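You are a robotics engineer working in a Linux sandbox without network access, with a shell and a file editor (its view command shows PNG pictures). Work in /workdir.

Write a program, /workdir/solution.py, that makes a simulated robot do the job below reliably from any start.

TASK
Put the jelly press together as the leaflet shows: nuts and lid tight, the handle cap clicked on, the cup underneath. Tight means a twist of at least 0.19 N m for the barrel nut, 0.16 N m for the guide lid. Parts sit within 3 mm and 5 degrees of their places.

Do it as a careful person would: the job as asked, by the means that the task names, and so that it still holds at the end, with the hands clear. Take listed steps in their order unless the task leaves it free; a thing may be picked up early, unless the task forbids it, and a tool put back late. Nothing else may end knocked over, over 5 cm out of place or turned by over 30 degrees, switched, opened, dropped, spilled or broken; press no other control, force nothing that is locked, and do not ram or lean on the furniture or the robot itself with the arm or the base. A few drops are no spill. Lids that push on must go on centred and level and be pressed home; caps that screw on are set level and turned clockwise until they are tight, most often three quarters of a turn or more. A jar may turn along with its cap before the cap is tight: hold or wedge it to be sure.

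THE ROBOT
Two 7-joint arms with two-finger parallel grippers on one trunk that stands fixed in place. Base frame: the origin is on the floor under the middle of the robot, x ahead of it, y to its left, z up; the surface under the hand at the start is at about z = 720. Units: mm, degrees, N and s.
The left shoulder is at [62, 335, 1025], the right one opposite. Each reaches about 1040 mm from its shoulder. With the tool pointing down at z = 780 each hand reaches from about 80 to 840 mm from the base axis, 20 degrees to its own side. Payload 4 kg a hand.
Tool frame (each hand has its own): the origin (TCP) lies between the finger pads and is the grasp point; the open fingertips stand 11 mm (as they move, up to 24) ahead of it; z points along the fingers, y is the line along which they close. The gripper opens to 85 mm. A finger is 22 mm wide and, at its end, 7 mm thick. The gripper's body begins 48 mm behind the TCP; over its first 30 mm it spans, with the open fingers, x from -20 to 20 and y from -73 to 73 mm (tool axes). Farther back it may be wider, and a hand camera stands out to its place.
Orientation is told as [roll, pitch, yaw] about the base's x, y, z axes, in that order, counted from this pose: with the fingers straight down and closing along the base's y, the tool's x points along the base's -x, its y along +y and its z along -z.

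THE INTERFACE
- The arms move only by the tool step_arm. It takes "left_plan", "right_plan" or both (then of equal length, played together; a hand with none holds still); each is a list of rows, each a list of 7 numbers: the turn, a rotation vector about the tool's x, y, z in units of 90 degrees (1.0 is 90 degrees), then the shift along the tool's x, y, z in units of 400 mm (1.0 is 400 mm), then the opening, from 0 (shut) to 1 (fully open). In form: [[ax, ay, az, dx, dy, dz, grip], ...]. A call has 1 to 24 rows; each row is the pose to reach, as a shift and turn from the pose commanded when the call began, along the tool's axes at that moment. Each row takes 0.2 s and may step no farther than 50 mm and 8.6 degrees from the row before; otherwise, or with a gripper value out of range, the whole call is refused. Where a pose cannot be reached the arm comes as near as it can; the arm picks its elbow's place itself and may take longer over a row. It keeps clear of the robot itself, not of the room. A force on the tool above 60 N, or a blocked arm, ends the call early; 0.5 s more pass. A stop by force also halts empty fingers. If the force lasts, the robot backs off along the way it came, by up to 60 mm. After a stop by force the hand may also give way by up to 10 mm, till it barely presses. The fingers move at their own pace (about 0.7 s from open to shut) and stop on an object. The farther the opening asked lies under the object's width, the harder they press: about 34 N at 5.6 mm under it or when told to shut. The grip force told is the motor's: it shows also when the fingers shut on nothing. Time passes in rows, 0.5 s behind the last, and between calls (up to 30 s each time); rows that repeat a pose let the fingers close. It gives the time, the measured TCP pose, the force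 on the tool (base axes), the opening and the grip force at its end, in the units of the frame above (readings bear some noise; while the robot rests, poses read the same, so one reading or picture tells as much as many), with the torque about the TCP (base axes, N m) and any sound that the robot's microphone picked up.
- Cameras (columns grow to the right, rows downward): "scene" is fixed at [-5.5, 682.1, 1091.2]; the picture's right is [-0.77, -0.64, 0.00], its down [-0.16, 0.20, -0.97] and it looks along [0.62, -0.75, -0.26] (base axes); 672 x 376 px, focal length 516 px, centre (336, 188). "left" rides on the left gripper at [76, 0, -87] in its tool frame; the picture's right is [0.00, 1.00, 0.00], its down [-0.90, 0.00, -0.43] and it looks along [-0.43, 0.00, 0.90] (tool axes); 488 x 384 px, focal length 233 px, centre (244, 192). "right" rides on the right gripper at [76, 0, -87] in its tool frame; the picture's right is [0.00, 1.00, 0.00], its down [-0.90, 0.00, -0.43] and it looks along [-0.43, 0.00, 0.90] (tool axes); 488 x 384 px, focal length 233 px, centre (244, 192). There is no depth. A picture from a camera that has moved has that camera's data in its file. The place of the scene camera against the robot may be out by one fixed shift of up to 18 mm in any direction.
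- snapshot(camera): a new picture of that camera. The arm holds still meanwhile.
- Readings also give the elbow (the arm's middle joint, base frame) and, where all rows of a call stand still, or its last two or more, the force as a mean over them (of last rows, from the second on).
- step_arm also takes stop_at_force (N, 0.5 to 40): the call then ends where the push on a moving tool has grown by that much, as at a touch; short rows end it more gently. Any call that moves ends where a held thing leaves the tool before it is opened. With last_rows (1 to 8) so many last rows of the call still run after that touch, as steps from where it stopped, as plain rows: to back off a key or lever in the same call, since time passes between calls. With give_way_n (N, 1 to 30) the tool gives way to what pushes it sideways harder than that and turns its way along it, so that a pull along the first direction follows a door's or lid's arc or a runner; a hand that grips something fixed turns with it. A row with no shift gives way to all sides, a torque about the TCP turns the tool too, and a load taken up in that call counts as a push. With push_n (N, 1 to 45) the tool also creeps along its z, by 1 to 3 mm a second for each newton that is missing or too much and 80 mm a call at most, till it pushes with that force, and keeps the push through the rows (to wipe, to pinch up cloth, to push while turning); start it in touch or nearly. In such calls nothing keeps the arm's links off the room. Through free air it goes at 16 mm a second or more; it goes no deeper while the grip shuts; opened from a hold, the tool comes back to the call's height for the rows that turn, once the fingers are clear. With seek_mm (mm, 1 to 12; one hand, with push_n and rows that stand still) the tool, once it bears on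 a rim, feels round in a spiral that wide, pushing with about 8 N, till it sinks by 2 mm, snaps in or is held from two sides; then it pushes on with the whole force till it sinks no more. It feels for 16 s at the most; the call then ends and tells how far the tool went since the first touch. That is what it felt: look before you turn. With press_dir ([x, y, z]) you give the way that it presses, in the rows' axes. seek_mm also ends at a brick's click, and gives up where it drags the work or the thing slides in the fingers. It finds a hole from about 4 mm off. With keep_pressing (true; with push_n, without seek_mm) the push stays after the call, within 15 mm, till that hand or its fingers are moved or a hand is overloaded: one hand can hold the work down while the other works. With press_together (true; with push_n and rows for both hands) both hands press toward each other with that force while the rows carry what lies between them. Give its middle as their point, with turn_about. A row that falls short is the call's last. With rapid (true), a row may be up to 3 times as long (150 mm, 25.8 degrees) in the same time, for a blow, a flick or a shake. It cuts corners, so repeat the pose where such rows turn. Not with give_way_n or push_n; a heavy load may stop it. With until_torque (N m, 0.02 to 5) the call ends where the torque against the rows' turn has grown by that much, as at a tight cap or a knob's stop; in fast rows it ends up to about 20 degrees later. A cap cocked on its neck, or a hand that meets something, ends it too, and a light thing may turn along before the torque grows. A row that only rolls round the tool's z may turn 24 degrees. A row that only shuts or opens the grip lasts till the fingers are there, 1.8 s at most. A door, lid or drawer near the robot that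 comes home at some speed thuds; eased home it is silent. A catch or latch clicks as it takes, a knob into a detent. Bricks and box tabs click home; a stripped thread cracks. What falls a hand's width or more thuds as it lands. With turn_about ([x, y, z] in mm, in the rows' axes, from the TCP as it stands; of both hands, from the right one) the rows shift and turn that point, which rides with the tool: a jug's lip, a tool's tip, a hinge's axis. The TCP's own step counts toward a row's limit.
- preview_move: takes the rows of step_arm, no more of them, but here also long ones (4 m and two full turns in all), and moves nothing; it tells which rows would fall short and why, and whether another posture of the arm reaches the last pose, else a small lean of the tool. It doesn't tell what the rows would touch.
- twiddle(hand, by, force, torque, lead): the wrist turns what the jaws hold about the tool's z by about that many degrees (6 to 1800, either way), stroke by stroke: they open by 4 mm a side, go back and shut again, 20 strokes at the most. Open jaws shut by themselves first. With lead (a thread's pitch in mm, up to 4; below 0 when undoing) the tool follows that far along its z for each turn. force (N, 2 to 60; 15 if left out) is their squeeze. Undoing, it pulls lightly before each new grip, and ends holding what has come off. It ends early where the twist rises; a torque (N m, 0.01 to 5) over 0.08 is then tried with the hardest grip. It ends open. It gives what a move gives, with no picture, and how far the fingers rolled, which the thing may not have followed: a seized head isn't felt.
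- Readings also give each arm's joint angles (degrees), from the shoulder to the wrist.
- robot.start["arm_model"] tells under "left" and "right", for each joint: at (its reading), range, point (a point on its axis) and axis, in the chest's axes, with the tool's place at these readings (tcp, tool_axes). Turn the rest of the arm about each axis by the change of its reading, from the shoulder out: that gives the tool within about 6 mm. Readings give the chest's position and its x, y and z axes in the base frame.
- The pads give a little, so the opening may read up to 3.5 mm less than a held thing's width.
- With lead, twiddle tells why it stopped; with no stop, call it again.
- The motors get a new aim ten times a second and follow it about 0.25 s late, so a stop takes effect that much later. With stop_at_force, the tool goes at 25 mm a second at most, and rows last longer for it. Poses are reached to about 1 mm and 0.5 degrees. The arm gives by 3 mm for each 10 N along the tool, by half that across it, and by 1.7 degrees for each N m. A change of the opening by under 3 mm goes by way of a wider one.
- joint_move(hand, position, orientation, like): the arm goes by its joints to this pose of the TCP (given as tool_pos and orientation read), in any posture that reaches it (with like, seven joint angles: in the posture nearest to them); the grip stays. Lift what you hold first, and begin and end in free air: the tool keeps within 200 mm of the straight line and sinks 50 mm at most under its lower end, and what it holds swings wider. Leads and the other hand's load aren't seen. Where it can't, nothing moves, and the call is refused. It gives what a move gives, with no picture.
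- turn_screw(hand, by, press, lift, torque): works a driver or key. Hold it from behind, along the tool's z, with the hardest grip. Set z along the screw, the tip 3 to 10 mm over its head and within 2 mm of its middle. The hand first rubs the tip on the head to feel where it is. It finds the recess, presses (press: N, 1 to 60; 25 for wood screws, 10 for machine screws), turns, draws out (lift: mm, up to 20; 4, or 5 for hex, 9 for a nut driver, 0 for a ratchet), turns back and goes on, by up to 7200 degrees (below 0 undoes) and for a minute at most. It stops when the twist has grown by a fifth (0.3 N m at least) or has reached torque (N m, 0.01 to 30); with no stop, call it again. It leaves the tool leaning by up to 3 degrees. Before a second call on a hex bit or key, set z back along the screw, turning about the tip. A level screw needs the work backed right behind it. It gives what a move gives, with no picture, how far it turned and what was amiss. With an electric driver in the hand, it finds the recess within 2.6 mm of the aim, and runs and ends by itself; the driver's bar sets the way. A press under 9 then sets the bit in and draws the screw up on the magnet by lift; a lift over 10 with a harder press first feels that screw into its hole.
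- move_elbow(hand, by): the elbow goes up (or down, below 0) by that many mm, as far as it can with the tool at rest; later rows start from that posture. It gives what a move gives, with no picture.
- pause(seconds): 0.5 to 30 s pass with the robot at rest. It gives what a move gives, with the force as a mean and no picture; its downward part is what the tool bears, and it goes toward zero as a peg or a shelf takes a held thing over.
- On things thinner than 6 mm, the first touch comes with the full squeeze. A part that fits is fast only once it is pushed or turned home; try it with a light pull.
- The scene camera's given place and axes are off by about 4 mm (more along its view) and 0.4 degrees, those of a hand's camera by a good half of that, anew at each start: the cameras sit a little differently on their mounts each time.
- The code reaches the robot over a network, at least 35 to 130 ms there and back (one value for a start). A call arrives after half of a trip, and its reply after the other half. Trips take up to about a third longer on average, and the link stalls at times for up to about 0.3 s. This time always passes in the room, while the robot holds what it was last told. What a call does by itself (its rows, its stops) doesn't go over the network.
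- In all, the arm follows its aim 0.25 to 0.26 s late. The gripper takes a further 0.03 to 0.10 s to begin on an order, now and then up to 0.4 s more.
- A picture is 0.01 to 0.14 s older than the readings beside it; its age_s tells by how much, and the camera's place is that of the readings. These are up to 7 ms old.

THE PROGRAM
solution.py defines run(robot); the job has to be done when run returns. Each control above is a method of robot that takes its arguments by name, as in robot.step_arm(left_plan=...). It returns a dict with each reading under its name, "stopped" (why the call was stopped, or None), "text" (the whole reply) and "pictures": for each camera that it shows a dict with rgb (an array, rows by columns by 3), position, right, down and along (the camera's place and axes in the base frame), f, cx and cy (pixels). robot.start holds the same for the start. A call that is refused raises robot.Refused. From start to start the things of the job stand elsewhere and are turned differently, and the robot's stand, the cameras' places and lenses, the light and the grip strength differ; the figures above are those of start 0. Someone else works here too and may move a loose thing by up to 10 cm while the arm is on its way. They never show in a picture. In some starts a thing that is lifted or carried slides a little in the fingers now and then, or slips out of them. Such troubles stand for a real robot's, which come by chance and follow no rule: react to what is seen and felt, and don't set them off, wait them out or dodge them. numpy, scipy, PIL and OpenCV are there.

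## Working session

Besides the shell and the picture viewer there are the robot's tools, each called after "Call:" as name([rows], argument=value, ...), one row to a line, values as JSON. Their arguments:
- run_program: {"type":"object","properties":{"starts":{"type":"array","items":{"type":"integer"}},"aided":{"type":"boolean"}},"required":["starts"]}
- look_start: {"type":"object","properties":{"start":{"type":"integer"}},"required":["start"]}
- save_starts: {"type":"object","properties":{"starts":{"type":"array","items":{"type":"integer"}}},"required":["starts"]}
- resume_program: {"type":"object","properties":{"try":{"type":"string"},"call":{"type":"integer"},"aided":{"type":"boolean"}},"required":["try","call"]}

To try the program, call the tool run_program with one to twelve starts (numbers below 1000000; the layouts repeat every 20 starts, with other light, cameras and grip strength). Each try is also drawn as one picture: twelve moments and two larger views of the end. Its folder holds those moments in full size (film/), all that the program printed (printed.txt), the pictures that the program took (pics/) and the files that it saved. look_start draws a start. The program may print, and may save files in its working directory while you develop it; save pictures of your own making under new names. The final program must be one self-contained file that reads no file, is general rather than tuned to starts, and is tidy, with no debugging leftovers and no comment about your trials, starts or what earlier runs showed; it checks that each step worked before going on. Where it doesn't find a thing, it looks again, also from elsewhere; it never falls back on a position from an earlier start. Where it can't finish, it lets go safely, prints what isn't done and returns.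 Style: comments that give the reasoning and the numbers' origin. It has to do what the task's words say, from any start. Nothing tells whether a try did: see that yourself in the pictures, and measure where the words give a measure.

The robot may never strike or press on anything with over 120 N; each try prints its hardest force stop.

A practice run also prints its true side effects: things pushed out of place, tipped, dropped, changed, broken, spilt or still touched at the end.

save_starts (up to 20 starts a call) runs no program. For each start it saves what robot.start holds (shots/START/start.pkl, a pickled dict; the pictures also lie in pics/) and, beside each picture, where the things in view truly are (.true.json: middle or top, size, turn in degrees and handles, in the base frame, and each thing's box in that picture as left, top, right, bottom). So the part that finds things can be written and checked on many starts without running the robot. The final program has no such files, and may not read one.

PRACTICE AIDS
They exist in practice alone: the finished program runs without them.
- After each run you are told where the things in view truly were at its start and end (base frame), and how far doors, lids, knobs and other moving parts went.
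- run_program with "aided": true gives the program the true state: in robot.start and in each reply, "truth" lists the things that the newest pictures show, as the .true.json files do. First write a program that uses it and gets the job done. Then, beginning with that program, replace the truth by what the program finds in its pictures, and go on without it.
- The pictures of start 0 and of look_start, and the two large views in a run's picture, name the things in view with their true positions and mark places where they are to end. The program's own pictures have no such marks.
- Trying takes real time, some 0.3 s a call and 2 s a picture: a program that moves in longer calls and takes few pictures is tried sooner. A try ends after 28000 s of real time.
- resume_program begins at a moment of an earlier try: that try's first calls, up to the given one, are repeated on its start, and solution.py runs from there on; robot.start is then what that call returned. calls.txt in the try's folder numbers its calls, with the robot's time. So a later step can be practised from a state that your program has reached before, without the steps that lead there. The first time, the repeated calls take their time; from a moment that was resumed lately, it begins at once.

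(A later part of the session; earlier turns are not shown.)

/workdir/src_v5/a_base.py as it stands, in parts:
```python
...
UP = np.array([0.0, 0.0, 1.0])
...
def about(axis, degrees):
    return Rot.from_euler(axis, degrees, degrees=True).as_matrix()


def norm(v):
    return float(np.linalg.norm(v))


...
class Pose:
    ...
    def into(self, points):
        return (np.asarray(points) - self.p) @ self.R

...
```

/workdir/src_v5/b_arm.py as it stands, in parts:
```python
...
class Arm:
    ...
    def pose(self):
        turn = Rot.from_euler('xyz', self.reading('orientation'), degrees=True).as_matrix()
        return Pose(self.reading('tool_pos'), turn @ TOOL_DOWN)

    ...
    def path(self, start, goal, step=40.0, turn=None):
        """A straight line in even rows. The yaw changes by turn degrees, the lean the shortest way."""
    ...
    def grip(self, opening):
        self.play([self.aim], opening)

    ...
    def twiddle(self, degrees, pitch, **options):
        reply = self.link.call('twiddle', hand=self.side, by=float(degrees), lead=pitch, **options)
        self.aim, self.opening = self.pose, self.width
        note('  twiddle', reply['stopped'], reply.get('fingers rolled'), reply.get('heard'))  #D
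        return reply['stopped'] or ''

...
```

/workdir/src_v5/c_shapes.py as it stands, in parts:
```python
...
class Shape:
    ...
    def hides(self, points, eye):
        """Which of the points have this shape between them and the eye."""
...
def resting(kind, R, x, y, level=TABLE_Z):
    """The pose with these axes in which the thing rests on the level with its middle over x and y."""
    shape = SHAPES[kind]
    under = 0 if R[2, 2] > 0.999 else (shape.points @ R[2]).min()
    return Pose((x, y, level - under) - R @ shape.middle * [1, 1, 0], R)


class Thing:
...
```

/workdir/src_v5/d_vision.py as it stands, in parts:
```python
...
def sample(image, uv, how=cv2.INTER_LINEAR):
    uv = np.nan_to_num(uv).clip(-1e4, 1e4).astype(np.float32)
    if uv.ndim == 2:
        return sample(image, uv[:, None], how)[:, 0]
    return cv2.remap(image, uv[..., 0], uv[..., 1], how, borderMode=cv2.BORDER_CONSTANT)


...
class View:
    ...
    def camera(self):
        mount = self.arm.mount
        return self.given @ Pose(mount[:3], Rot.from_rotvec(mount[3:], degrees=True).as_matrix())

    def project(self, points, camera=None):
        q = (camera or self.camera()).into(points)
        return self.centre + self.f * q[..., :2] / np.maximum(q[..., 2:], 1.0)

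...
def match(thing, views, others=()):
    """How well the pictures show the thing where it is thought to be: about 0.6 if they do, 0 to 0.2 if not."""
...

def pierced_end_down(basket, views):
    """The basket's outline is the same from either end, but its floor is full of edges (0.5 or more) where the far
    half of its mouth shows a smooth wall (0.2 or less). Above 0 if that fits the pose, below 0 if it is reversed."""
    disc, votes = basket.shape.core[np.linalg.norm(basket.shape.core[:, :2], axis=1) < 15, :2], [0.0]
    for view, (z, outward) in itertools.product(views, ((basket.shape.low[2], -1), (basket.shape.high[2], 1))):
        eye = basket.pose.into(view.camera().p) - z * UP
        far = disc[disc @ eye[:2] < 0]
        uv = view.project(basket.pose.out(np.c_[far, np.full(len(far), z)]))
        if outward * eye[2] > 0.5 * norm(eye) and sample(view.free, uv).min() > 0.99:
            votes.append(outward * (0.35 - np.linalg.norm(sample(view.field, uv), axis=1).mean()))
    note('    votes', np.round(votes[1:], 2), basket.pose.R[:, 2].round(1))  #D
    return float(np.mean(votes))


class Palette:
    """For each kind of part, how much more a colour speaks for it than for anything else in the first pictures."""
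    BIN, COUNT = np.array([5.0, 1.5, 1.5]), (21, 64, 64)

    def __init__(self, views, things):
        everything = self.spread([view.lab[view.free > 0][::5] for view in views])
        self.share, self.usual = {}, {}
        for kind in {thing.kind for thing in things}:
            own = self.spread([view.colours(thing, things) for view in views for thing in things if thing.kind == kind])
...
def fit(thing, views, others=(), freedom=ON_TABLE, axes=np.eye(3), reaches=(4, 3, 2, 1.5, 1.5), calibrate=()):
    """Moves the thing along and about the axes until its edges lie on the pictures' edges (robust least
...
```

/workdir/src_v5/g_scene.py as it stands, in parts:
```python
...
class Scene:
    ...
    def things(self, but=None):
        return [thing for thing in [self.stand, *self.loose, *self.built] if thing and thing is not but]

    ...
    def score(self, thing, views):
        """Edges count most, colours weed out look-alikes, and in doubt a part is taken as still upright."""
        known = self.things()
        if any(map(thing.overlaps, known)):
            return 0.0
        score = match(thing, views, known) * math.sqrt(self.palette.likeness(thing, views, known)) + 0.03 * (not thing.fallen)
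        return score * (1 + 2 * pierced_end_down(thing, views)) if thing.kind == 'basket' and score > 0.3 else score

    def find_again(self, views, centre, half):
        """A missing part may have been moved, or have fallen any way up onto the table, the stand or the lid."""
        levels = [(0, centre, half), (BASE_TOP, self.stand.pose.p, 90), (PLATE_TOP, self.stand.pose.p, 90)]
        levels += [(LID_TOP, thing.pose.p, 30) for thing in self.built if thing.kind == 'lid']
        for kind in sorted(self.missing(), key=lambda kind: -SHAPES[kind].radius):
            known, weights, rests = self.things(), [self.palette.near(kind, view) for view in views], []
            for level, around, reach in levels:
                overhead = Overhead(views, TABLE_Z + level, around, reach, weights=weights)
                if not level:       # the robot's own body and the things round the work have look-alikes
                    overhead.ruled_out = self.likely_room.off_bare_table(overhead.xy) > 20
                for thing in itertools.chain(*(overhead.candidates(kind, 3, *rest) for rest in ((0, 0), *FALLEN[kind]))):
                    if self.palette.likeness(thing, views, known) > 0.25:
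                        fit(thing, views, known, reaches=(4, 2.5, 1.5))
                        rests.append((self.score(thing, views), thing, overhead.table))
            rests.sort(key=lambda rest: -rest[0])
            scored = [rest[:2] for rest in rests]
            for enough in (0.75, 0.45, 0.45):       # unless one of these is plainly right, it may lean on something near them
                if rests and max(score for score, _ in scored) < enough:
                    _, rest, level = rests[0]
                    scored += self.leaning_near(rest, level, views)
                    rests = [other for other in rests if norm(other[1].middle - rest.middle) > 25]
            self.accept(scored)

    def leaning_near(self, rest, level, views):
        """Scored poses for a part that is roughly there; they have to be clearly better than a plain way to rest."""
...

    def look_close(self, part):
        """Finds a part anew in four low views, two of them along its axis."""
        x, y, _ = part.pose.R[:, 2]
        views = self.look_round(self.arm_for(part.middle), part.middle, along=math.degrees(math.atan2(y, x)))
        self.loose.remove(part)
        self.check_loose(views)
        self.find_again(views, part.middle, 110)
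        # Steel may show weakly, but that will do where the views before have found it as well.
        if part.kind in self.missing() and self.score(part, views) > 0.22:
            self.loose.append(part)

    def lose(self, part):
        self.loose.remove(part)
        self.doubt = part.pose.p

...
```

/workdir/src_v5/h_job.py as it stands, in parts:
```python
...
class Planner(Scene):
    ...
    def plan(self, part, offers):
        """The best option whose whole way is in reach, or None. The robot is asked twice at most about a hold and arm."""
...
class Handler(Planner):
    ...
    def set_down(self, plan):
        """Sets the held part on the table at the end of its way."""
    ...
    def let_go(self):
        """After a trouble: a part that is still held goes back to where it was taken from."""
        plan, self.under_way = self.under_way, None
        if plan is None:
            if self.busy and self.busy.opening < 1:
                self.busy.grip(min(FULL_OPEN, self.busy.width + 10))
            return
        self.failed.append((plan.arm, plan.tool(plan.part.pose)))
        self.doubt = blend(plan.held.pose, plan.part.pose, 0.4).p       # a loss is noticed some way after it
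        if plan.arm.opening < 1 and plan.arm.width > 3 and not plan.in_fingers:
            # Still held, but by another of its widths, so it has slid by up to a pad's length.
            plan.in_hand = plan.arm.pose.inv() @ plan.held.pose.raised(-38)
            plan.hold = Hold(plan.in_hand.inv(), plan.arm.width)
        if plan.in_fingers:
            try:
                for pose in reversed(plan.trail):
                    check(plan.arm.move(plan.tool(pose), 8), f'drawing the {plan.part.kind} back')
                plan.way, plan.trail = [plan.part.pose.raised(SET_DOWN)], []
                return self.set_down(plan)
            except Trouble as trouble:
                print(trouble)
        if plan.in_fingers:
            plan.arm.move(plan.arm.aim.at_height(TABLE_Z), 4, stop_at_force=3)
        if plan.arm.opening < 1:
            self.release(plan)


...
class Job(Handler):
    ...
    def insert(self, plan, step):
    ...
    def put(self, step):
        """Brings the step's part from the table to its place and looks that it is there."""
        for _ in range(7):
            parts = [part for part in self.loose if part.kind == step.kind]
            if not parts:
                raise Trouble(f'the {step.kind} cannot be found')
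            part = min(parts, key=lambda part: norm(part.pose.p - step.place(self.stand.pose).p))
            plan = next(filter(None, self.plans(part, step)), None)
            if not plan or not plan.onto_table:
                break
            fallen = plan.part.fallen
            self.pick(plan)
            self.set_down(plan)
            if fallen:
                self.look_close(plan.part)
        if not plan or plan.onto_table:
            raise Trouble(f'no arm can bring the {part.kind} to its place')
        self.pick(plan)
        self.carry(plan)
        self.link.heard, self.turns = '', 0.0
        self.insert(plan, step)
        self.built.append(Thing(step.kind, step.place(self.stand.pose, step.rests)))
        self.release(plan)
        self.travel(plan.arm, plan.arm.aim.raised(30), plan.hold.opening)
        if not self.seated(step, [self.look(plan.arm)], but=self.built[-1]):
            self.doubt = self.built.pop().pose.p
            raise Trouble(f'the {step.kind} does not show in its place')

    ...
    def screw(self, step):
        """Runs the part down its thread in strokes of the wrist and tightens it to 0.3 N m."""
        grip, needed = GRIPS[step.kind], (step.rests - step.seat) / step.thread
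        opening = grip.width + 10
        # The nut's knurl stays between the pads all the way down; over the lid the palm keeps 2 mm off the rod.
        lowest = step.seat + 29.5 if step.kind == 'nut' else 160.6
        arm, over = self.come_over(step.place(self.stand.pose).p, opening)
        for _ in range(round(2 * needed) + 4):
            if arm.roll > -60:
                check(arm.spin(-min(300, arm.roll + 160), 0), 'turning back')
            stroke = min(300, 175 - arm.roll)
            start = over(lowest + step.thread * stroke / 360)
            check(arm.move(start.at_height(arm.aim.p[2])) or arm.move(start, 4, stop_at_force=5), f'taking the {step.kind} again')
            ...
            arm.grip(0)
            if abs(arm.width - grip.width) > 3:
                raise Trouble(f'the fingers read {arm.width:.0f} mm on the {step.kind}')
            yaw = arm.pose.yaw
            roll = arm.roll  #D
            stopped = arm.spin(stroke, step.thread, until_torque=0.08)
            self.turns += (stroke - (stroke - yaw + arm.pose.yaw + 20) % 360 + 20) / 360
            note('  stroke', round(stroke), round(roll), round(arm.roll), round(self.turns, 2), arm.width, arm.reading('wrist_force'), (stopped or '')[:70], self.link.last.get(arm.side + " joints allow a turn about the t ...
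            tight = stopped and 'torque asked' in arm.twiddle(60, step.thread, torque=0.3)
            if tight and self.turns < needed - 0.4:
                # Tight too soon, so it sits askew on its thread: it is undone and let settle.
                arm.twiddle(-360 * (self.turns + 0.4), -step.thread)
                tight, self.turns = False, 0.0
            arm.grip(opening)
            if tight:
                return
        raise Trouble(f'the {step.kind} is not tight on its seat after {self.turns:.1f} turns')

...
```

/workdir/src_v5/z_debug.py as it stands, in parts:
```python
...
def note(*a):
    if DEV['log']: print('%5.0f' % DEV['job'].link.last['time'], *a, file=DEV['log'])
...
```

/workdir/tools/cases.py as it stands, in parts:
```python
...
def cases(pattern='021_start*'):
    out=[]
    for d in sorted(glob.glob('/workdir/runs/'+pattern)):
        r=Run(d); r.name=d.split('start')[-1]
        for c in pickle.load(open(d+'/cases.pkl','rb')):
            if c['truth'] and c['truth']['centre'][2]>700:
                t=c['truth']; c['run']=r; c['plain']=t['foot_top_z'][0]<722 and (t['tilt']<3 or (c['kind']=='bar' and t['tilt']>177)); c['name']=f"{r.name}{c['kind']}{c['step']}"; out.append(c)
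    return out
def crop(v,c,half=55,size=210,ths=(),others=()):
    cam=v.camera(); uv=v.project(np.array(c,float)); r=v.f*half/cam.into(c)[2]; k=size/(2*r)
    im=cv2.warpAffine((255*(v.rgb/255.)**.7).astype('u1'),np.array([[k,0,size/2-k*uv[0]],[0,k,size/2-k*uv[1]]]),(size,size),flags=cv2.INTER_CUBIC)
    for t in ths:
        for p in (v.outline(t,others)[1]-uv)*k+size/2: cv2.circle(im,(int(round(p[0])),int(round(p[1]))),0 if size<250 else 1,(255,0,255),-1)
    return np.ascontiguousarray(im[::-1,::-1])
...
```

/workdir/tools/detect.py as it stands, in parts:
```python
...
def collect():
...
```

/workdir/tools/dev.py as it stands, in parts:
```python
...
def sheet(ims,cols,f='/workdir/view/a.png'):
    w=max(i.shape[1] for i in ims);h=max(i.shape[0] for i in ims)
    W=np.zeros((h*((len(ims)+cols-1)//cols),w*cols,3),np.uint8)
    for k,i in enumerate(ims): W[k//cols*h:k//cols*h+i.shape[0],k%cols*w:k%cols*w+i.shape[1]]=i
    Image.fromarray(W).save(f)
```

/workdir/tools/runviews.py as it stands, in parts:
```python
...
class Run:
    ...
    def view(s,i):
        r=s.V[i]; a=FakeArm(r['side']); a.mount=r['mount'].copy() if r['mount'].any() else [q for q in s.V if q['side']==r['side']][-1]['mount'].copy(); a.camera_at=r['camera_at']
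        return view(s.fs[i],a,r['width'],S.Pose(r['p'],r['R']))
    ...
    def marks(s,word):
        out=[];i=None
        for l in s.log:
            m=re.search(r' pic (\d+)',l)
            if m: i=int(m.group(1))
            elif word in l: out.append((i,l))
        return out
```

View /workdir/view/a.png

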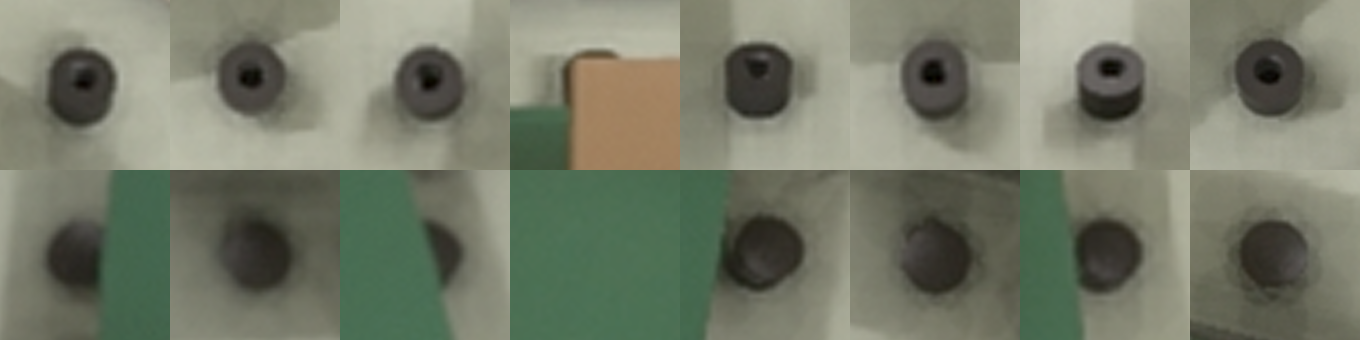

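```bash
cd /workdir && export OMP_NUM_THREADS=1 OPENBLAS_NUM_THREADS=1 && cat > /tmp/v.py <<'E'
import sys; sys.path.insert(0,'/workdir/tools')
from cases import *
import detect, collections
C=detect.collect()
print(collections.Counter((c['kind'],int(round(c['truth']['tilt']/30)*30)) for c in C))
C2=cases()
print(sorted(collections.Counter((c['kind'],int(round(c['truth']['tilt']/30)*30)) for c in C2).items()))
print([(c['name'],c['truth']['tilt'],c['views']) for c in C+C2 if c['kind'] in('cap','nut') and c['truth']['tilt']>3])
E
timeout 500 python3 /tmp/v.py; cat src/x_drop.py | head -70; grep -n "" runs/026_start100/calls.txt | awk '$2>645 && $2<670'
```

```text
Counter({('barrel', 0): 47, ('bar', 0): 27, ('basket', 0): 26, ('basket', 90): 24, ('plunger', 90): 22, ('barrel', 90): 22, ('plunger', 0): 15, ('lid', 0): 9, ('barrel', 180): 8, ('barrel', 60): 4, ('cup', 0): 4, ('plunger', 60): 4, ('nut', 30): 2, ('lid', 90): 2, ('bar', 180): 2, ('cap', 90): 2, ('lid', 150): 2, ('basket', 30): 2, ('basket', 180): 2, ('cap', 0): 2, ('basket', 60): 2, ('barrel', 150): 1, ('nut', 180): 1})
[(('bar', 0), 5), (('bar', 90), 2), (('bar', 150), 1), (('bar', 180), 2), (('barrel', 0), 3), (('basket', 0), 2), (('basket', 90), 4), (('cap', 0), 8), (('cap', 90), 1), (('cap', 180), 1), (('cup', 0), 9), (('cup', 90), 2), (('lid', 0), 5), (('lid', 60), 1), (('lid', 180), 1), (('nut', 0), 4), (('nut', 180), 2), (('plunger', 0), 4), (('plunger', 90), 3), (('plunger', 120), 1)]
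[('23s1nut39', 41, range(39, 42)), ('23s1nut42c', 41, range(42, 46)), ('23s11nut36', 180, range(36, 39)), ('23s12cap175', 88, range(175, 178)), ('23s12cap178c', 88, range(178, 182)), ('12cap7', 180, (52, 55, 59)), ('14nut1', 180, (23, 26, 30)), ('4nut1', 180, (18, 21, 25)), ('5cap7', 86, (53, 56, 60))]


# dev only: drops parts on purpose and records how they lie
def drop_on_way(job, plan, dice, lowest=50):
    arm = plan.arm
    route = job.carrying_way(plan, arm.aim)
    poses = [arm.within_reach(pose, REACH[1] + 5) for pose in arm.path(arm.aim, route[0], 22)] + route[1:]
    fine, at = [], arm.aim
    for pose in poses:
        n = max(1, math.ceil(max(norm(pose.p - at.p) / 48, at.angle_to(pose) / 8.4)))
        fine += [blend(at, pose, (k + 1) / n) for k in range(n)]; at = pose
    high = [k for k, pose in enumerate(fine) if (pose @ plan.in_hand).p[2] > TABLE_Z + lowest] or [len(fine) - 1]
    k = min(int(dice.choice(high)) - 1, len(fine) - 1); k = max(k, 0)
    first = max(0, k - 12)
    if first: arm.play(fine[:first])
    rest = (fine[k:k + 4] + [fine[-1]] * 4)[:4]
    rows = arm.rows(fine[first:k], 0) + arm.rows(rest, min(85, plan.hold.width + 8))
    reply = job.link.call('step_arm', **{arm.side + '_plan': rows})
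    arm.aim = arm.pose; arm.opening = min(85, plan.hold.width + 8)
    arm.grip(0)
    note('DROP', plan.part.kind, k, 'of', len(fine), 'from', job.stand.pose.into((fine[min(k + 1, len(fine) - 1)] @ plan.in_hand).p).round())


def run(robot):
    job = Job(robot); begin(job)
    dice = np.random.default_rng(int(abs(robot.start['left_tool_pos'][0] * 10 + robot.start['right_wrist_force'][0] * 1000 + robot.start['left_wrist_force'][1] * 100)))
    k0 = int(dice.choice([0, 0, 0, 1, 3, 3, 3, 4, 5, 6]))
    cases = []
    try:
        job.survey()
        job.missing = lambda: []
        job.carrying_way = lambda plan, start, heights=None: plan.arm.route(start, plan.tool(plan.way[0]), plan.body(), heights or Heights(job.likely_room, job.things(plan.part)), 20, low=True)
        for k, step in enumerate(STEPS):
            for attempt in range(2):
                try:
                    if k < k0:
                        job.put(step); job.built[-1].pose = step.place(job.stand.pose, step.rests); break
                    parts = [p for p in job.loose if p.kind == step.kind]
                    if not parts: break
                    part = parts[0]
                    plan = job.plan(part, job.offers(part, step))
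                    if not plan: break
                    job.pick(plan); drop_on_way(job, plan, dice); job.under_way = None
                    spot = plan.held.pose.p; i0 = len(DEV['views'])
                    job.look_round(job.arm_for(spot), spot, 3)
                    def truth():
                        T = [t for v in DEV['views'][i0:] for t in v['truth'] if KIND.get(t['name']) == step.kind]
                        T = [t for t in T if all(norm(o.middle - t['centre']) > 10 for o in job.things() if o.kind == step.kind) and all(norm(np.subtract(c['truth']['centre'], t['centre'])) > 10 for c in cases if c['truth'] and c['kind'] == step.kind)]
                        return T[-1] if T else None
                    if not truth(): job.overview(job.arms[0]); job.overview(job.arms[1])
                    t = truth(); i1 = len(DEV['views'])
                    if t and t['centre'][2] > 700:
                        c = np.array(t['centre'])
                        box = Thing('junk', upright(*c[:2], TABLE_Z), Shape(('rod', 0, 0, max(t['size']) / 2, 0, t['foot_top_z'][1] - TABLE_Z)))
                        job.room, job.likely_room = Heights(job.room, [box]), Heights(job.likely_room, [box])
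                        job.look_round(job.arm_for(c), c, 4); t = truth()
                    cases.append(dict(kind=step.kind, step=k, spot=spot, views=(i0, i1, len(DEV['views'])), truth=t))
                    note('LIES', step.kind, t and (job.stand.pose.into(t['centre']).round(), t['tilt'], np.subtract(t['foot_top_z'], 720)))
                    break
                except Trouble as trouble:
                    note('TROUBLE', trouble)
                    try:
                        job.let_go(); del job.missing
                        spot = job.doubt if job.doubt is not None else job.stand.pose.p
                        job.missing = lambda: [step.kind] if not [p for p in job.loose if p.kind == step.kind] else []
                        job.find(job.look_round(job.arm_for(spot), spot, 3), spot, 170)
                    except Trouble as trouble: note('TROUBLE', trouble)
                    job.missing = lambda: []
    finally:
        pickle.dump(cases, open('cases.pkl', 'wb')); finish(job)
369:369 646.1 s step_arm
370:370 646.9 s step_arm
371:371 647.6 s step_arm
372:372 648.4 s step_arm
373:373 648.5 s snapshot
374:374 649.5 s step_arm
375:375 651.5 s step_arm
376:376 652.7 s step_arm
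377:377 653.8 s step_arm
378:378 654.7 s step_arm
379:379 656.6 s step_arm
380:380 656.6 s snapshot
381:381 657.5 s step_arm
382:382 661.5 s step_arm
383:383 661.5 s snapshot
384:384 662.4 s step_arm
385:385 666.2 s step_arm
386:386 666.2 s snapshot
387:387 669.7 s step_arm
```

```bash
cd /workdir && export OMP_NUM_THREADS=1 OPENBLAS_NUM_THREADS=1 && cat > /tmp/v.py <<'E'
import sys; sys.path.insert(0,'/workdir/tools')
from cases import *
a=np.linspace(0,2*np.pi,16,endpoint=False); ring=np.c_[np.cos(a),np.sin(a),0*a]
def cue(th,v,z,out,others):
    eye=th.pose.into(v.camera().p)-z*S.UP
    if out*eye[2]<0.5*S.norm(eye): return None
    P=lambda r:th.pose.out(ring*r+z*S.UP)
    uv=v.project(P(7))
    if S.sample(v.free,uv).min()<.99 or any(o.shape.hides(o.pose.into(P(7)),o.pose.into(v.camera().p)).any() for o in others): return None
    L=lambda r:S.sample(v.lab,v.project(P(r)))[:,0]
    disc=np.concatenate([L(r) for r in (0.7,1.5,2.3,3)]); rim=np.concatenate([L(6),L(7)])
    mag=np.mean([np.linalg.norm(S.sample(v.field,v.project(P(r))),axis=1).mean() for r in (2,3,4,5)])
    return round(float(np.percentile(disc,20)/np.median(rim)),2),round(float(mag),2),int(S.norm(eye))
print('upright')
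for d in sorted(glob.glob('/workdir/runs/026_start*'))+sorted(glob.glob('/workdir/runs/025_start*')):
    r=Run(d); T=r.things(12); th=[t for t in T if t.kind=='cap'][0]; O=[t for t in T if t is not th]
    out=[]
    for i in list(range(4,12))+[j for j,l in r.marks('sees cap')][:2]:
        c=cue(th,r.view(i),14,1,O)
        if c: out.append(c)
    print(d[-8:],np.round(np.mean(out,0),2),'min',np.min(out,0)[0],'maxmag',np.max(out,0)[1],len(out))
print('flipped')
r=Run('026_start100'); T=r.things(49); O=[t for t in T if t.kind!='cap']
th=S.Thing('cap',S.resting('cap',S.about('x',180),638,112)); S.fit(th,[r.view(i) for i in range(42,49)],O)
print([cue(th,r.view(i),0.6,-1,O) for i in range(42,51)])
th=S.Thing('cap',S.resting('cap',np.eye(3),638,112)); S.fit(th,[r.view(i) for i in range(42,49)],O)
print([cue(th,r.view(i),14,1,O) for i in range(42,51)])
ims=[]
for c in cases():
    if c['name'] in('12cap7','5cap7','14nut1','4nut1'):
        r=c['run']; W=[r.view(i) for i in range(c['views'][0],c['views'][2])]
        ims+=[crop(v,c['truth']['centre'],half=25,size=150) for v in W]
        if c['name']=='12cap7':
            th=S.Thing('cap',S.resting('cap',S.about('x',180),*c['truth']['centre'][:2])); S.fit(th,W); print([cue(th,v,0.6,-1,[]) for v in W])
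r=Run('023_start12'); t=[t for t in r.V[178]['truth'] if t['name']=='handle cap'][0]; ims+=[crop(r.view(i),t['centre'],half=25,size=150) for i in range(175,182)]
sheet(ims,7)
E
timeout 550 python3 /tmp/v.py
```

```text
upright
start100 [  0.92   0.13 277.  ] min 0.69 maxmag 0.22 6
start101 [  1.18   0.54 316.57] min 0.92 maxmag 0.65 7
start102 [  0.95   0.11 272.83] min 0.85 maxmag 0.18 6
start103 [  1.07   0.46 303.83] min 0.87 maxmag 0.64 6
start104 [  1.     0.42 306.5 ] min 0.87 maxmag 0.63 6
start105 [  1.09   0.44 292.25] min 0.65 maxmag 0.59 4
start106 [  0.99   0.38 298.  ] min 0.62 maxmag 0.55 4
start107 [  0.98   0.54 315.29] min 0.75 maxmag 0.84 7
start108 [  1.01   0.48 292.  ] min 0.9 maxmag 0.67 9
start109 [  1.08   0.42 291.75] min 0.92 maxmag 0.61 8
start110 [  1.08   0.44 231.33] min 0.92 maxmag 0.53 3
start111 [  0.95   0.29 298.43] min 0.72 maxmag 0.46 7
5_start0 [  0.95   0.12 273.33] min 0.89 maxmag 0.17 6
_start16 [  1.02   0.54 324.  ] min 0.94 maxmag 0.63 4
_start18 [  1.11   0.18 275.86] min 0.99 maxmag 0.26 7
_start19 [  1.01   0.51 349.6 ] min 0.66 maxmag 0.62 5
5_start2 [  0.98   0.13 319.25] min 0.88 maxmag 0.18 4
_start26 [  0.88   0.42 431.5 ] min 0.78 maxmag 0.48 2
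_start28 [  1.02   0.44 315.5 ] min 0.81 maxmag 0.63 8
_start30 [  1.08   0.29 360.  ] min 1.08 maxmag 0.29 1
_start35 [  0.84   0.16 317.8 ] min 0.62 maxmag 0.34 5
_start37 [  0.98   0.54 314.71] min 0.76 maxmag 0.65 7
5_start4 [  1.04   0.58 375.75] min 0.87 maxmag 0.69 4
5_start9 [  1.01   0.57 338.33] min 0.85 maxmag 0.67 6
flipped
[(0.2, 0.53, 323), (0.1, 0.65, 290), (0.09, 0.69, 332), None, (0.28, 0.47, 272), (0.07, 0.73, 315), (0.06, 0.83, 277), (0.08, 0.51, 208), (0.34, 0.24, 130)]
[(0.18, 0.54, 324), (0.1, 0.66, 291), (0.09, 0.69, 333), None, (0.29, 0.44, 273), (0.07, 0.74, 316), (0.05, 0.79, 277), (0.08, 0.52, 208), (0.31, 0.21, 131)]
[(0.07, 0.58, 301), (0.08, 0.68, 331), (0.01, 0.8, 328), (0.07, 0.61, 309), (0.04, 0.62, 298), (0.02, 0.8, 326), (0.04, 0.71, 282)]
```

View /workdir/view/a.png

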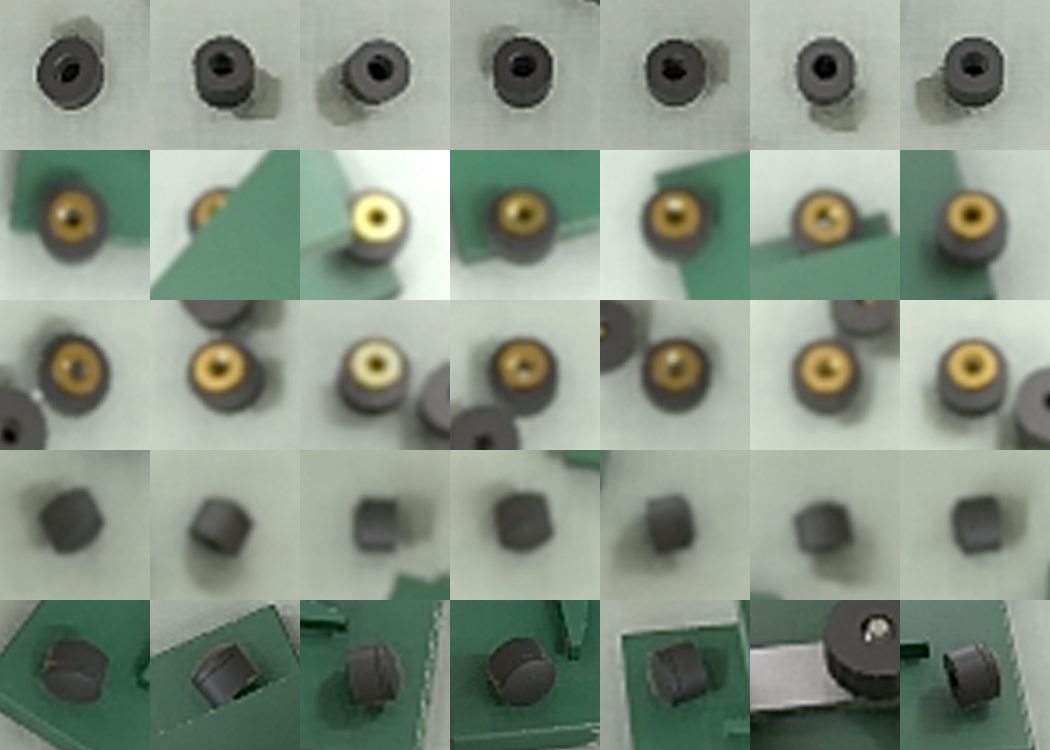

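```bash
cd /workdir && for d in runs/020_start* runs/02[2-6]_start*; do g=$(grep " grip " $d/log.txt | head -1 | awk '{print $4}'); n=$(grep -c "twiddle None" $d/log.txt); t=$(grep -c "twiddle the twist" $d/log.txt); echo "$g $n $t $(basename $d)"; done | sort -n | head -24 | paste - - -
```

```text
20.5 0 3 025_start28	20.7 2 3 026_start108	20.8 0 0 020_start28
20.9 0 2 023_start3	20.9 0 3 022_start28	20.9 1 3 022_start3
21.1 0 3 020_start3	21.3 0 3 023_start14	22.2 0 2 022_start4
22.5 0 3 026_start109	22.7 0 0 023_start4	22.7 9 3 026_start110
23.0 0 2 025_start4	23.4 10 3 022_start2	23.6 0 0 023_start2
23.9 0 2 025_start2	23.9 1 3 020_start2	   024_start0
24.0 0 3 026_start103	24.5 0 3 020_start13	24.7 0 0 022_start13
24.7 0 3 023_start13	26.7 0 3 020_start30	26.8 0 0 022_start5grep: runs/024_start0/log.txt: No such file or directory
grep: runs/024_start0/log.txt: No such file or directory
grep: runs/024_start0/log.txt: No such file or directory
```

```bash
cd /workdir && grep -n twiddle runs/026_start110/calls.txt | head -3; cat > solution.py <<'E'
def run(robot):
    for torque in (0.2, 0.22, 0.24, 0.26, 0.28, 0.3, 0.3, 0.26, 0.22):
        r = robot.twiddle(hand='right', by=60.0, lead=1, torque=torque)
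        print(torque, r['stopped'], r.get('fingers rolled'), r['right_wrist_torque'], r['right_gripper_width'], r['time'])
    print(r['text'])
E
```

```text
150:150 298.1 s twiddle
157:157 322.9 s twiddle
163:163 342.5 s twiddle
```

Call:
resume_program(try="026_start110", call=149)

```text
start 110: the program ran to its end; ended at 391 s after 9 calls; force stops 0; side effects: none; picture: runs/027_start110/film.png
truly, at the start (base frame, mm): press stand middle [561.0, -25.0, 779.0], turned -93.0 degrees; catch cup middle [358.0, -179.0, 741.0], turned 154.0 degrees; press barrel middle [548.0, 135.0, 750.0], turned 5.0 degrees; pierced basket middle [407.0, 88.0, 753.0], turned -110.0 degrees; plunger middle [450.0, -219.0, 784.0], turned -37.0 degrees; handle bar middle [343.0, -52.0, 727.0], turned -87.0 degrees; barrel nut middle [656.0, -197.0, 728.0], turned -21.0 degrees; barrel nut middle [562.0, -148.0, 728.0], turned -3.0 degrees; guide lid middle [554.0, -210.0, 736.0], turned 170.0 degrees; handle cap middle [398.0, 161.0, 728.0], turned 134.0 degrees; red tape gun middle [471.0, 273.0, 749.0], turned 2.0 degrees; address label middle [668.0, 276.0, 795.0], turned -90.0 degrees; label feeder middle [701.0, 276.0, 757.0], turned -90.0 degrees; leaflet middle [817.0, -22.0, 853.0], turned -90.0 degrees
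truly, at the end (base frame, mm): press stand middle [561.0, -25.0, 779.0], turned -93.0 degrees; catch cup middle [358.0, -179.0, 741.0], turned 154.0 degrees; press barrel middle [550.0, -24.0, 822.0], turned -93.0 degrees; pierced basket middle [407.0, 88.0, 753.0], turned -110.0 degrees; plunger middle [450.0, -219.0, 784.0], turned -37.0 degrees; handle bar middle [343.0, -52.0, 727.0], turned -87.0 degrees; barrel nut middle [656.0, -197.0, 728.0], turned -21.0 degrees; barrel nut middle [555.0, 40.0, 830.0], turned -4.0 degrees; guide lid middle [554.0, -210.0, 736.0], turned 170.0 degrees; handle cap middle [398.0, 161.0, 728.0], turned 134.0 degrees; leaflet middle [817.0, -22.0, 853.0], turned -90.0 degrees; red tape gun middle [471.0, 273.0, 749.0], turned 2.0 degrees; address label middle [668.0, 276.0, 795.0], turned -90.0 degrees; label feeder middle [701.0, 276.0, 757.0], turned -90.0 degrees; brown carton back wall middle [497.0, 476.0, 731.0], turned to 178.0 degrees (shut 90.0, open 0.0); brown carton back bottom flap middle [371.0, 476.0, 731.0], turned to 0.0 degrees (shut 90.0, open 0.0)
truly, parts that move: brown carton right bottom flap turns from 90 (shut) to 0 (open) degrees: -0 at the start, -0 to -0 on the way, -0 at the end; brown carton right wall turns from 90 (shut) to 0 (open) degrees: 2 at the start, 2 to 2 on the way, 2 at the end; brown carton right top flap turns from 90 (shut) to 0 (open) degrees: -0 at the start, -0 to -0 on the way, -0 at the end; brown carton back top flap turns from 90 (shut) to 0 (open) degrees: 0 at the start, 0 to 0 on the way, 0 at the end; brown carton back wall turns from 90 (shut) to 0 (open) degrees: 178 at the start, 178 to 178 on the way, 178 at the end; brown carton back bottom flap turns from 90 (shut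) to 0 (open) degrees: 0 at the start, 0 to 0 on the way, 0 at the end; brown carton left wall turns from 90 (shut) to 0 (open) degrees: 2 at the start, 2 to 2 on the way, 2 at the end
0.2 the twist at the wrist rose to the torque asked for 11.0 [-0.04, -0.01, 0.02] 36.1 295.1
0.22 the twist at the wrist rose to the torque asked for 1.0 [0.0, 0.01, -0.03] 36.1 306.7
0.24 the twist at the wrist rose to the torque asked for 2.0 [-0.01, -0.01, 0.0] 37.2 317.9
0.26 the twist at the wrist rose to the torque asked for 2.0 [0.01, 0.01, 0.0] 36.1 329.1
0.28 the twist at the wrist rose to the torque asked for 2.0 [0.04, -0.02, 0.02] 36.3 340.7
0.3 None 60.0 [-0.01, 0.03, 0.0] 37.6 348.0
0.3 None 60.0 [0.0, -0.02, 0.02] 37.6 362.2
0.26 the twist at the wrist rose to the torque asked for 2.0 [0.0, 0.0, -0.02] 37.4 379.9
0.22 the twist at the wrist rose to the torque asked for 0.0 [0.03, 0.01, 0.01] 36.1 391.3
time: 391.3
left_tool_pos: [441.4, 479.4, 1080.7]
left_orientation: [0.0, 0.2, -90.2]
left_wrist_force: [0.4, 0.9, -0.8]
left_mean force: [0.05, -0.25, 0.14]
left_wrist_torque: [0.01, 0.0, -0.02]
left_gripper_width: 85.2
left_grasp_force: 0.0
left_joint angles: [4.0, 14.3, 33.6, 85.5, -7.7, 82.5, -60.0]
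left_elbow: [167.7, 328.5, 1432.6]
right_tool_pos: [554.5, 39.8, 851.4]
right_orientation: [0.0, -0.5, 101.5]
right_wrist_force: [-0.1, -0.2, 0.2]
right_mean force: [0.05, -0.1, 0.11]
right_wrist_torque: [0.03, 0.01, 0.01]
right_gripper_width: 36.1
right_grasp_force: 0.0
right_joint angles: [45.8, 52.1, 21.0, 62.9, -18.3, 67.8, -104.0]
right_elbow: [295.6, -92.7, 1282.9]
chest position: [-0.3, -0.2, 1024.6]
chest axes: [[1.0, 0.0, 0.0], [0.0, 1.0, 0.0], [0.0, 0.0, 1.0]]
fingers rolled: 0.0
strokes: 2
stopped: the twist at the wrist rose to the torque asked for
```

```bash
cd /workdir && cat > /tmp/e.py <<'E'
import sys,re; sys.path.insert(0,'tools'); from sub import sub
s=open('src/d_vision.py').read()
a=s.index('def pierced_end_down('); b=s.index('class Palette:')
s=s[:a]+'''def pierced_end_down(part, views, others):
    """The basket and the cap have much the same outline from either end, but only their undersides are pierced.
    Above 0 if what the views show of the ends fits the pose, below 0 if the part is the other way round."""
    disc, votes = np.array([about('z', yaw)[0] * r for yaw in range(0, 360, 15) for r in (0.2, 0.4, 0.6, 0.8, 1)]), [0.0]
    for view, (z, outward) in itertools.product(views, ((part.shape.low[2], -1), (part.shape.high[2], 1))):
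        camera, eye = view.camera().p, part.pose.into(view.camera().p) - z * UP
        spots = part.pose.out((15 * disc[disc @ eye < 0] if part.kind == 'basket' else 7 * disc) + z * UP)
        uv = view.project(spots)
        if outward * eye[2] < 0.5 * norm(eye) or sample(view.free, uv).min() < 0.99 or \\
                any(other.shape.hides(other.pose.into(spots), other.pose.into(camera)).mean() > 0.2 for other in others):
            continue
        if part.kind == 'basket':   # its floor is full of edges (0.5 or more); the far half of its mouth is smooth (0.2)
            pierced = np.linalg.norm(sample(view.field, uv), axis=1).mean() - 0.35
        else:                       # the hole has under 0.35 of the light of the face round it, the dome over 0.6
            light = sample(view.lab, uv)[:, 0].reshape(-1, 5)
            pierced = np.clip(0.5 - np.percentile(light[:, :2], 20) / max(1, np.median(light[:, 3:])), -0.25, 0.25)
        votes.append(-outward * pierced)
    note('    votes', np.round(votes[1:], 2), part.pose.R[:, 2].round(1))  #D
    return float(np.mean(votes))


'''+s[b:]
open('src/d_vision.py','w').write(s)
sub('g_scene.py',
("""        return score * (1 + 2 * pierced_end_down(thing, views)) if thing.kind == 'basket' and score > 0.3 else score
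""","""        if thing.kind in ('basket', 'cap') and score > 0.2:
            score *= 1 + 2 * pierced_end_down(thing, views, known)
        return score
"""),
("def find_again(self, views, centre, half):","def find_again(self, views, centre, half, laid=None):"),
("""                    rests = [other for other in rests if norm(other[1].middle - rest.middle) > 25]
""","""                    rests = [other for other in rests if norm(other[1].middle - rest.middle) > 25]
            if laid:        # a lying part looks much the same either way round, so the way that it was laid down counts
                scored = [(score + 0.08 * (thing.pose.R[:, 2] @ laid.R[:, 2] > 0.8), thing) for score, thing in scored]
"""),
("def look_close(self, part):","def look_close(self, part, laid=None):"),
("self.find_again(views, part.middle, 110)","self.find_again(views, part.middle, 110, laid)"))
sub('h_job.py',
("""                self.look_close(plan.part)
""","""                self.look_close(plan.part, plan.part.pose if plan.part.fallen else None)
"""),
("""                return self.set_down(plan)
""","""                self.set_down(plan)
                return self.lose(plan.part)     # to be found anew, in case it was taken the wrong way up
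"""),
("""        \"\"\"Runs the part down its thread in strokes of the wrist and tightens it to 0.3 N m.\"\"\"
""","""        \"\"\"Runs the part down its thread in strokes of the wrist and tightens it to 0.3 N m. Weak fingers slip on
        a nut before that, so less is then asked, but never under 0.22, which is still above the task's figures.\"\"\"
"""),
("""        opening = grip.width + 10
        # The nut's""","""        opening, twist = grip.width + 10, 0.3
        # The nut's"""),
("""            tight = stopped and 'torque asked' in arm.twiddle(60, step.thread, torque=0.3)
            if tight and self.turns < needed - 0.4:
""","""            tight = stopped and 'torque asked' in arm.twiddle(60, step.thread, torque=twist)
            if self.turns >= needed - 0.4:
                twist = max(0.22, twist - 0.04 * bool(stopped))
            elif tight:
"""))
E
python3 /tmp/e.py && python3 build.py; export OMP_NUM_THREADS=1 OPENBLAS_NUM_THREADS=1; cat > /tmp/v.py <<'E'
import sys; sys.path.insert(0,'/workdir/tools')
from cases import *
import detect
from multiprocessing import Pool
C=[c for c in detect.collect() if c['kind'] in ('cap','nut')]
t=dict(centre=[638,112,728],tilt=180)
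C+=[dict(name='100',d='/workdir/runs/026_start100',kind='cap',truth=t,views=v,known=42,half=110) for v in (range(42,45),range(45,49))]
for c in cases():
    if c['kind'] in('cap','nut'):
        for v in (range(*c['views'][:2]),range(*c['views'][1:])):
            if c['truth']['tilt']>3 or v[0]==c['views'][1]: C.append(dict(name=c['name'],d=c['run'].d,kind=c['kind'],truth=c['truth'],views=v,known=v[0],half=110))
with Pool(2) as p:
    for r in p.imap(detect.one,C): print(*r[:3],flush=True)
E
timeout 570 python3 /tmp/v.py
```

```text
1870 lines
23s1nut39 tilt 41 got 42 0.61 [ 0. -0.  0.] [0.51] 7s ok
23s1nut42c tilt 41 got 42 0.59 [ 1. -0.  1.] [0.42] 6s ok
23s11nut36 tilt 180 got 180 0.51 [-0.  0. -1.] [0.48] 7s ok
23s12cap175 tilt 88 got 0 0.65 [ 2.  0. -2.] [0.23] 5s near
23s12cap178c tilt 88 got 0 0.47 [ 1. -0. -2.] [0.29] 5s near
25s37cap162 tilt 0 got 0 1.06 [-0. -1.  0.] [0.3] 3s ok
25s37cap165c tilt 0 got 0 1.07 [-0. -1.  0.] [0.32] 2s ok
100 tilt 180 got 180 0.92 [ 0. -0. -0.] [0.48] 2s ok
100 tilt 180 got 180 0.86 [ 0.  0. -0.] [0.51] 3s ok
0nut1 tilt 0 got 0 0.79 [ 0. -0.  0.] [0.47] 3s ok
0nut2 tilt 0 got 0 0.72 [-0. -0.  0.] [0.38] 8s ok
1cap7 tilt 0 got 0 0.62 [-1.  0.  0.] [0.35] 5s ok
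12cap7 tilt 180 got 180 0.97 [-0. -0. -0.] [0.47] 2s ok
12cap7 tilt 180 got 180 1.01 [ 0.  0. -0.] [0.46] 3s ok
14nut1 tilt 180 NONE none
14nut1 tilt 180 got 180 0.34 [ 1.  1. -1.] [0.09] 11s ok
14nut2 tilt 0 got 0 0.66 [ 0. -0.  0.] [0.58] 8s ok
14cap7 tilt 0 got 0 0.36 [3. 1. 0.] [0.19] 9s ok
18cap7 tilt 0 got 0 0.69 [0. 1. 0.] [0.21] 5s ok
19cap7 tilt 0 got 0 1.14 [-0.  0.  0.] [0.3] 2s ok
2cap7 tilt 0 got 0 1.07 [ 0. -0.  0.] [0.31] 2s ok
3nut1 tilt 0 got 0 0.6 [-0.  0.  0.] [0.29] 8s ok
3cap7 tilt 0 got 0 1.12 [0. 1. 0.] [0.37] 2s ok
4nut1 tilt 180 got 180 0.39 [-0.  0. -1.] [0.29] 13s ok
4nut1 tilt 180 got 180 0.4 [ 1.  0. -1.] [0.34] 12s ok
5cap7 tilt 86 got 0 1.04 [ 2.  0. -2.] [0.34] 2s near
5cap7 tilt 86 got 0 1.07 [ 2.  0. -2.] [0.3] 2s near
7cap7 tilt 0 got 0 1.13 [-0. -0.  0.] [0.29] 3s ok
9cap7 tilt 0 got 0 0.82 [-1. -0.  0.] [0.27] 2s ok
```

```bash
cd /workdir && export OMP_NUM_THREADS=1 OPENBLAS_NUM_THREADS=1; cat > /tmp/capc.py <<'E'
import sys; sys.path.insert(0,'/workdir/tools')
from cases import *
import detect
def capcases(kind='cap'):
    C=[c for c in detect.collect() if c['kind']==kind]
    t=dict(centre=[638,112,728],tilt=180,foot_top_z=[720,736])
    if kind=='cap': C+=[dict(name='100',d='/workdir/runs/026_start100',kind='cap',truth=t,views=v,known=42,half=110) for v in (range(42,45),range(45,49))]
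    for c in cases():
        if c['kind']==kind:
            for v in (range(*c['views'][:2]),range(*c['views'][1:])):
                if c['truth']['tilt']>3 or v[0]==c['views'][1]: C.append(dict(name=c['name'],d=c['run'].d,kind=c['kind'],truth=c['truth'],views=v,known=v[0],half=110))
    return C
E
cat > /tmp/v.py <<'E'
exec(open('/tmp/capc.py').read())
ims=[]
for c in capcases():
    if c['name'] not in('23s12cap178c','5cap7','12cap7','25s37cap165c','14cap7','1cap7'): continue
    r=Run(c['d']); W=[r.view(i) for i in c['views']]; O=r.things(c['known']); t=c['truth']; print(c['name'],t)
    lev=734 if t['foot_top_z'][0]>728 else 720
    best={}
    for lean,yaws in ((0,[0]),(180,[0]),(90,range(0,360,30))):
        for y in yaws:
            th=S.Thing('cap',S.resting('cap',S.about('z',y)@S.about('x',lean),*t['centre'][:2],lev)); S.fit(th,W,O,reaches=(4,2.5,1.5))
            m=S.match(th,W,O)
            if m>best.get(lean,(0,))[0]: best[lean]=(m,th)
    print({k:(round(m,2),round(S.pierced_end_down(th,W,O),2)) for k,(m,th) in best.items()})
    if len(W)==4:
        for k in (0,90) if t['tilt']<100 else (0,180): ims+=[crop(v,t['centre'],half=18,size=170,ths=[best[k][1]],others=O) for v in W]
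sheet(ims,8)
E
timeout 570 python3 /tmp/v.py
```

```text
23s12cap178c {'name': 'handle cap', 'centre': [573.0, 169.0, 744.0], 'size': [20.0, 20.0, 16.0], 'yaw': -68.0, 'tilt': 88, 'foot_top_z': [730.0, 758.0]}
{0: (0.35, 0.19), 180: (0.29, -0.19), 90: (0.42, 0.11)}
25s37cap165c {'name': 'handle cap', 'centre': [324.0, 132.0, 728.0], 'size': [20.0, 20.0, 16.0], 'yaw': 160.0, 'tilt': 0, 'foot_top_z': [720.0, 735.0]}
{0: (0.74, 0.2), 180: (0.38, -0.2), 90: (0.32, 0.0)}
1cap7 {'name': 'handle cap', 'centre': [543.0, 18.0, 742.0], 'size': [20.0, 20.0, 16.0], 'yaw': 108.0, 'tilt': 0, 'foot_top_z': [734.0, 749.0]}
{0: (0.44, 0.17), 180: (0.3, -0.17), 90: (0.23, 0.0)}
12cap7 {'name': 'handle cap', 'centre': [447.0, 175.0, 728.0], 'size': [20.0, 20.0, 16.0], 'yaw': 154.0, 'tilt': 180, 'foot_top_z': [720.0, 735.0]}
{0: (0.73, -0.19), 180: (0.7, 0.19), 90: (0.4, 0.0)}
12cap7 {'name': 'handle cap', 'centre': [447.0, 175.0, 728.0], 'size': [20.0, 20.0, 16.0], 'yaw': 154.0, 'tilt': 180, 'foot_top_z': [720.0, 735.0]}
{0: (0.74, -0.2), 180: (0.72, 0.2), 90: (0.32, 0.0)}
14cap7 {'name': 'handle cap', 'centre': [451.0, -47.0, 742.0], 'size': [20.0, 20.0, 16.0], 'yaw': 82.0, 'tilt': 0, 'foot_top_z': [734.0, 749.0]}
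{0: (0.33, 0.12), 180: (0.2, -0.12), 90: (0.2, 0.0)}
5cap7 {'name': 'handle cap', 'centre': [436.0, 143.0, 730.0], 'size': [20.0, 20.0, 16.0], 'yaw': -72.0, 'tilt': 86, 'foot_top_z': [716.0, 743.0]}
{0: (0.75, 0.17), 180: (0.5, -0.17), 90: (0.4, 0.0)}
5cap7 {'name': 'handle cap', 'centre': [436.0, 143.0, 730.0], 'size': [20.0, 20.0, 16.0], 'yaw': -72.0, 'tilt': 86, 'foot_top_z': [716.0, 743.0]}
{0: (0.74, 0.2), 180: (0.49, -0.2), 90: (0.33, 0.0)}
```

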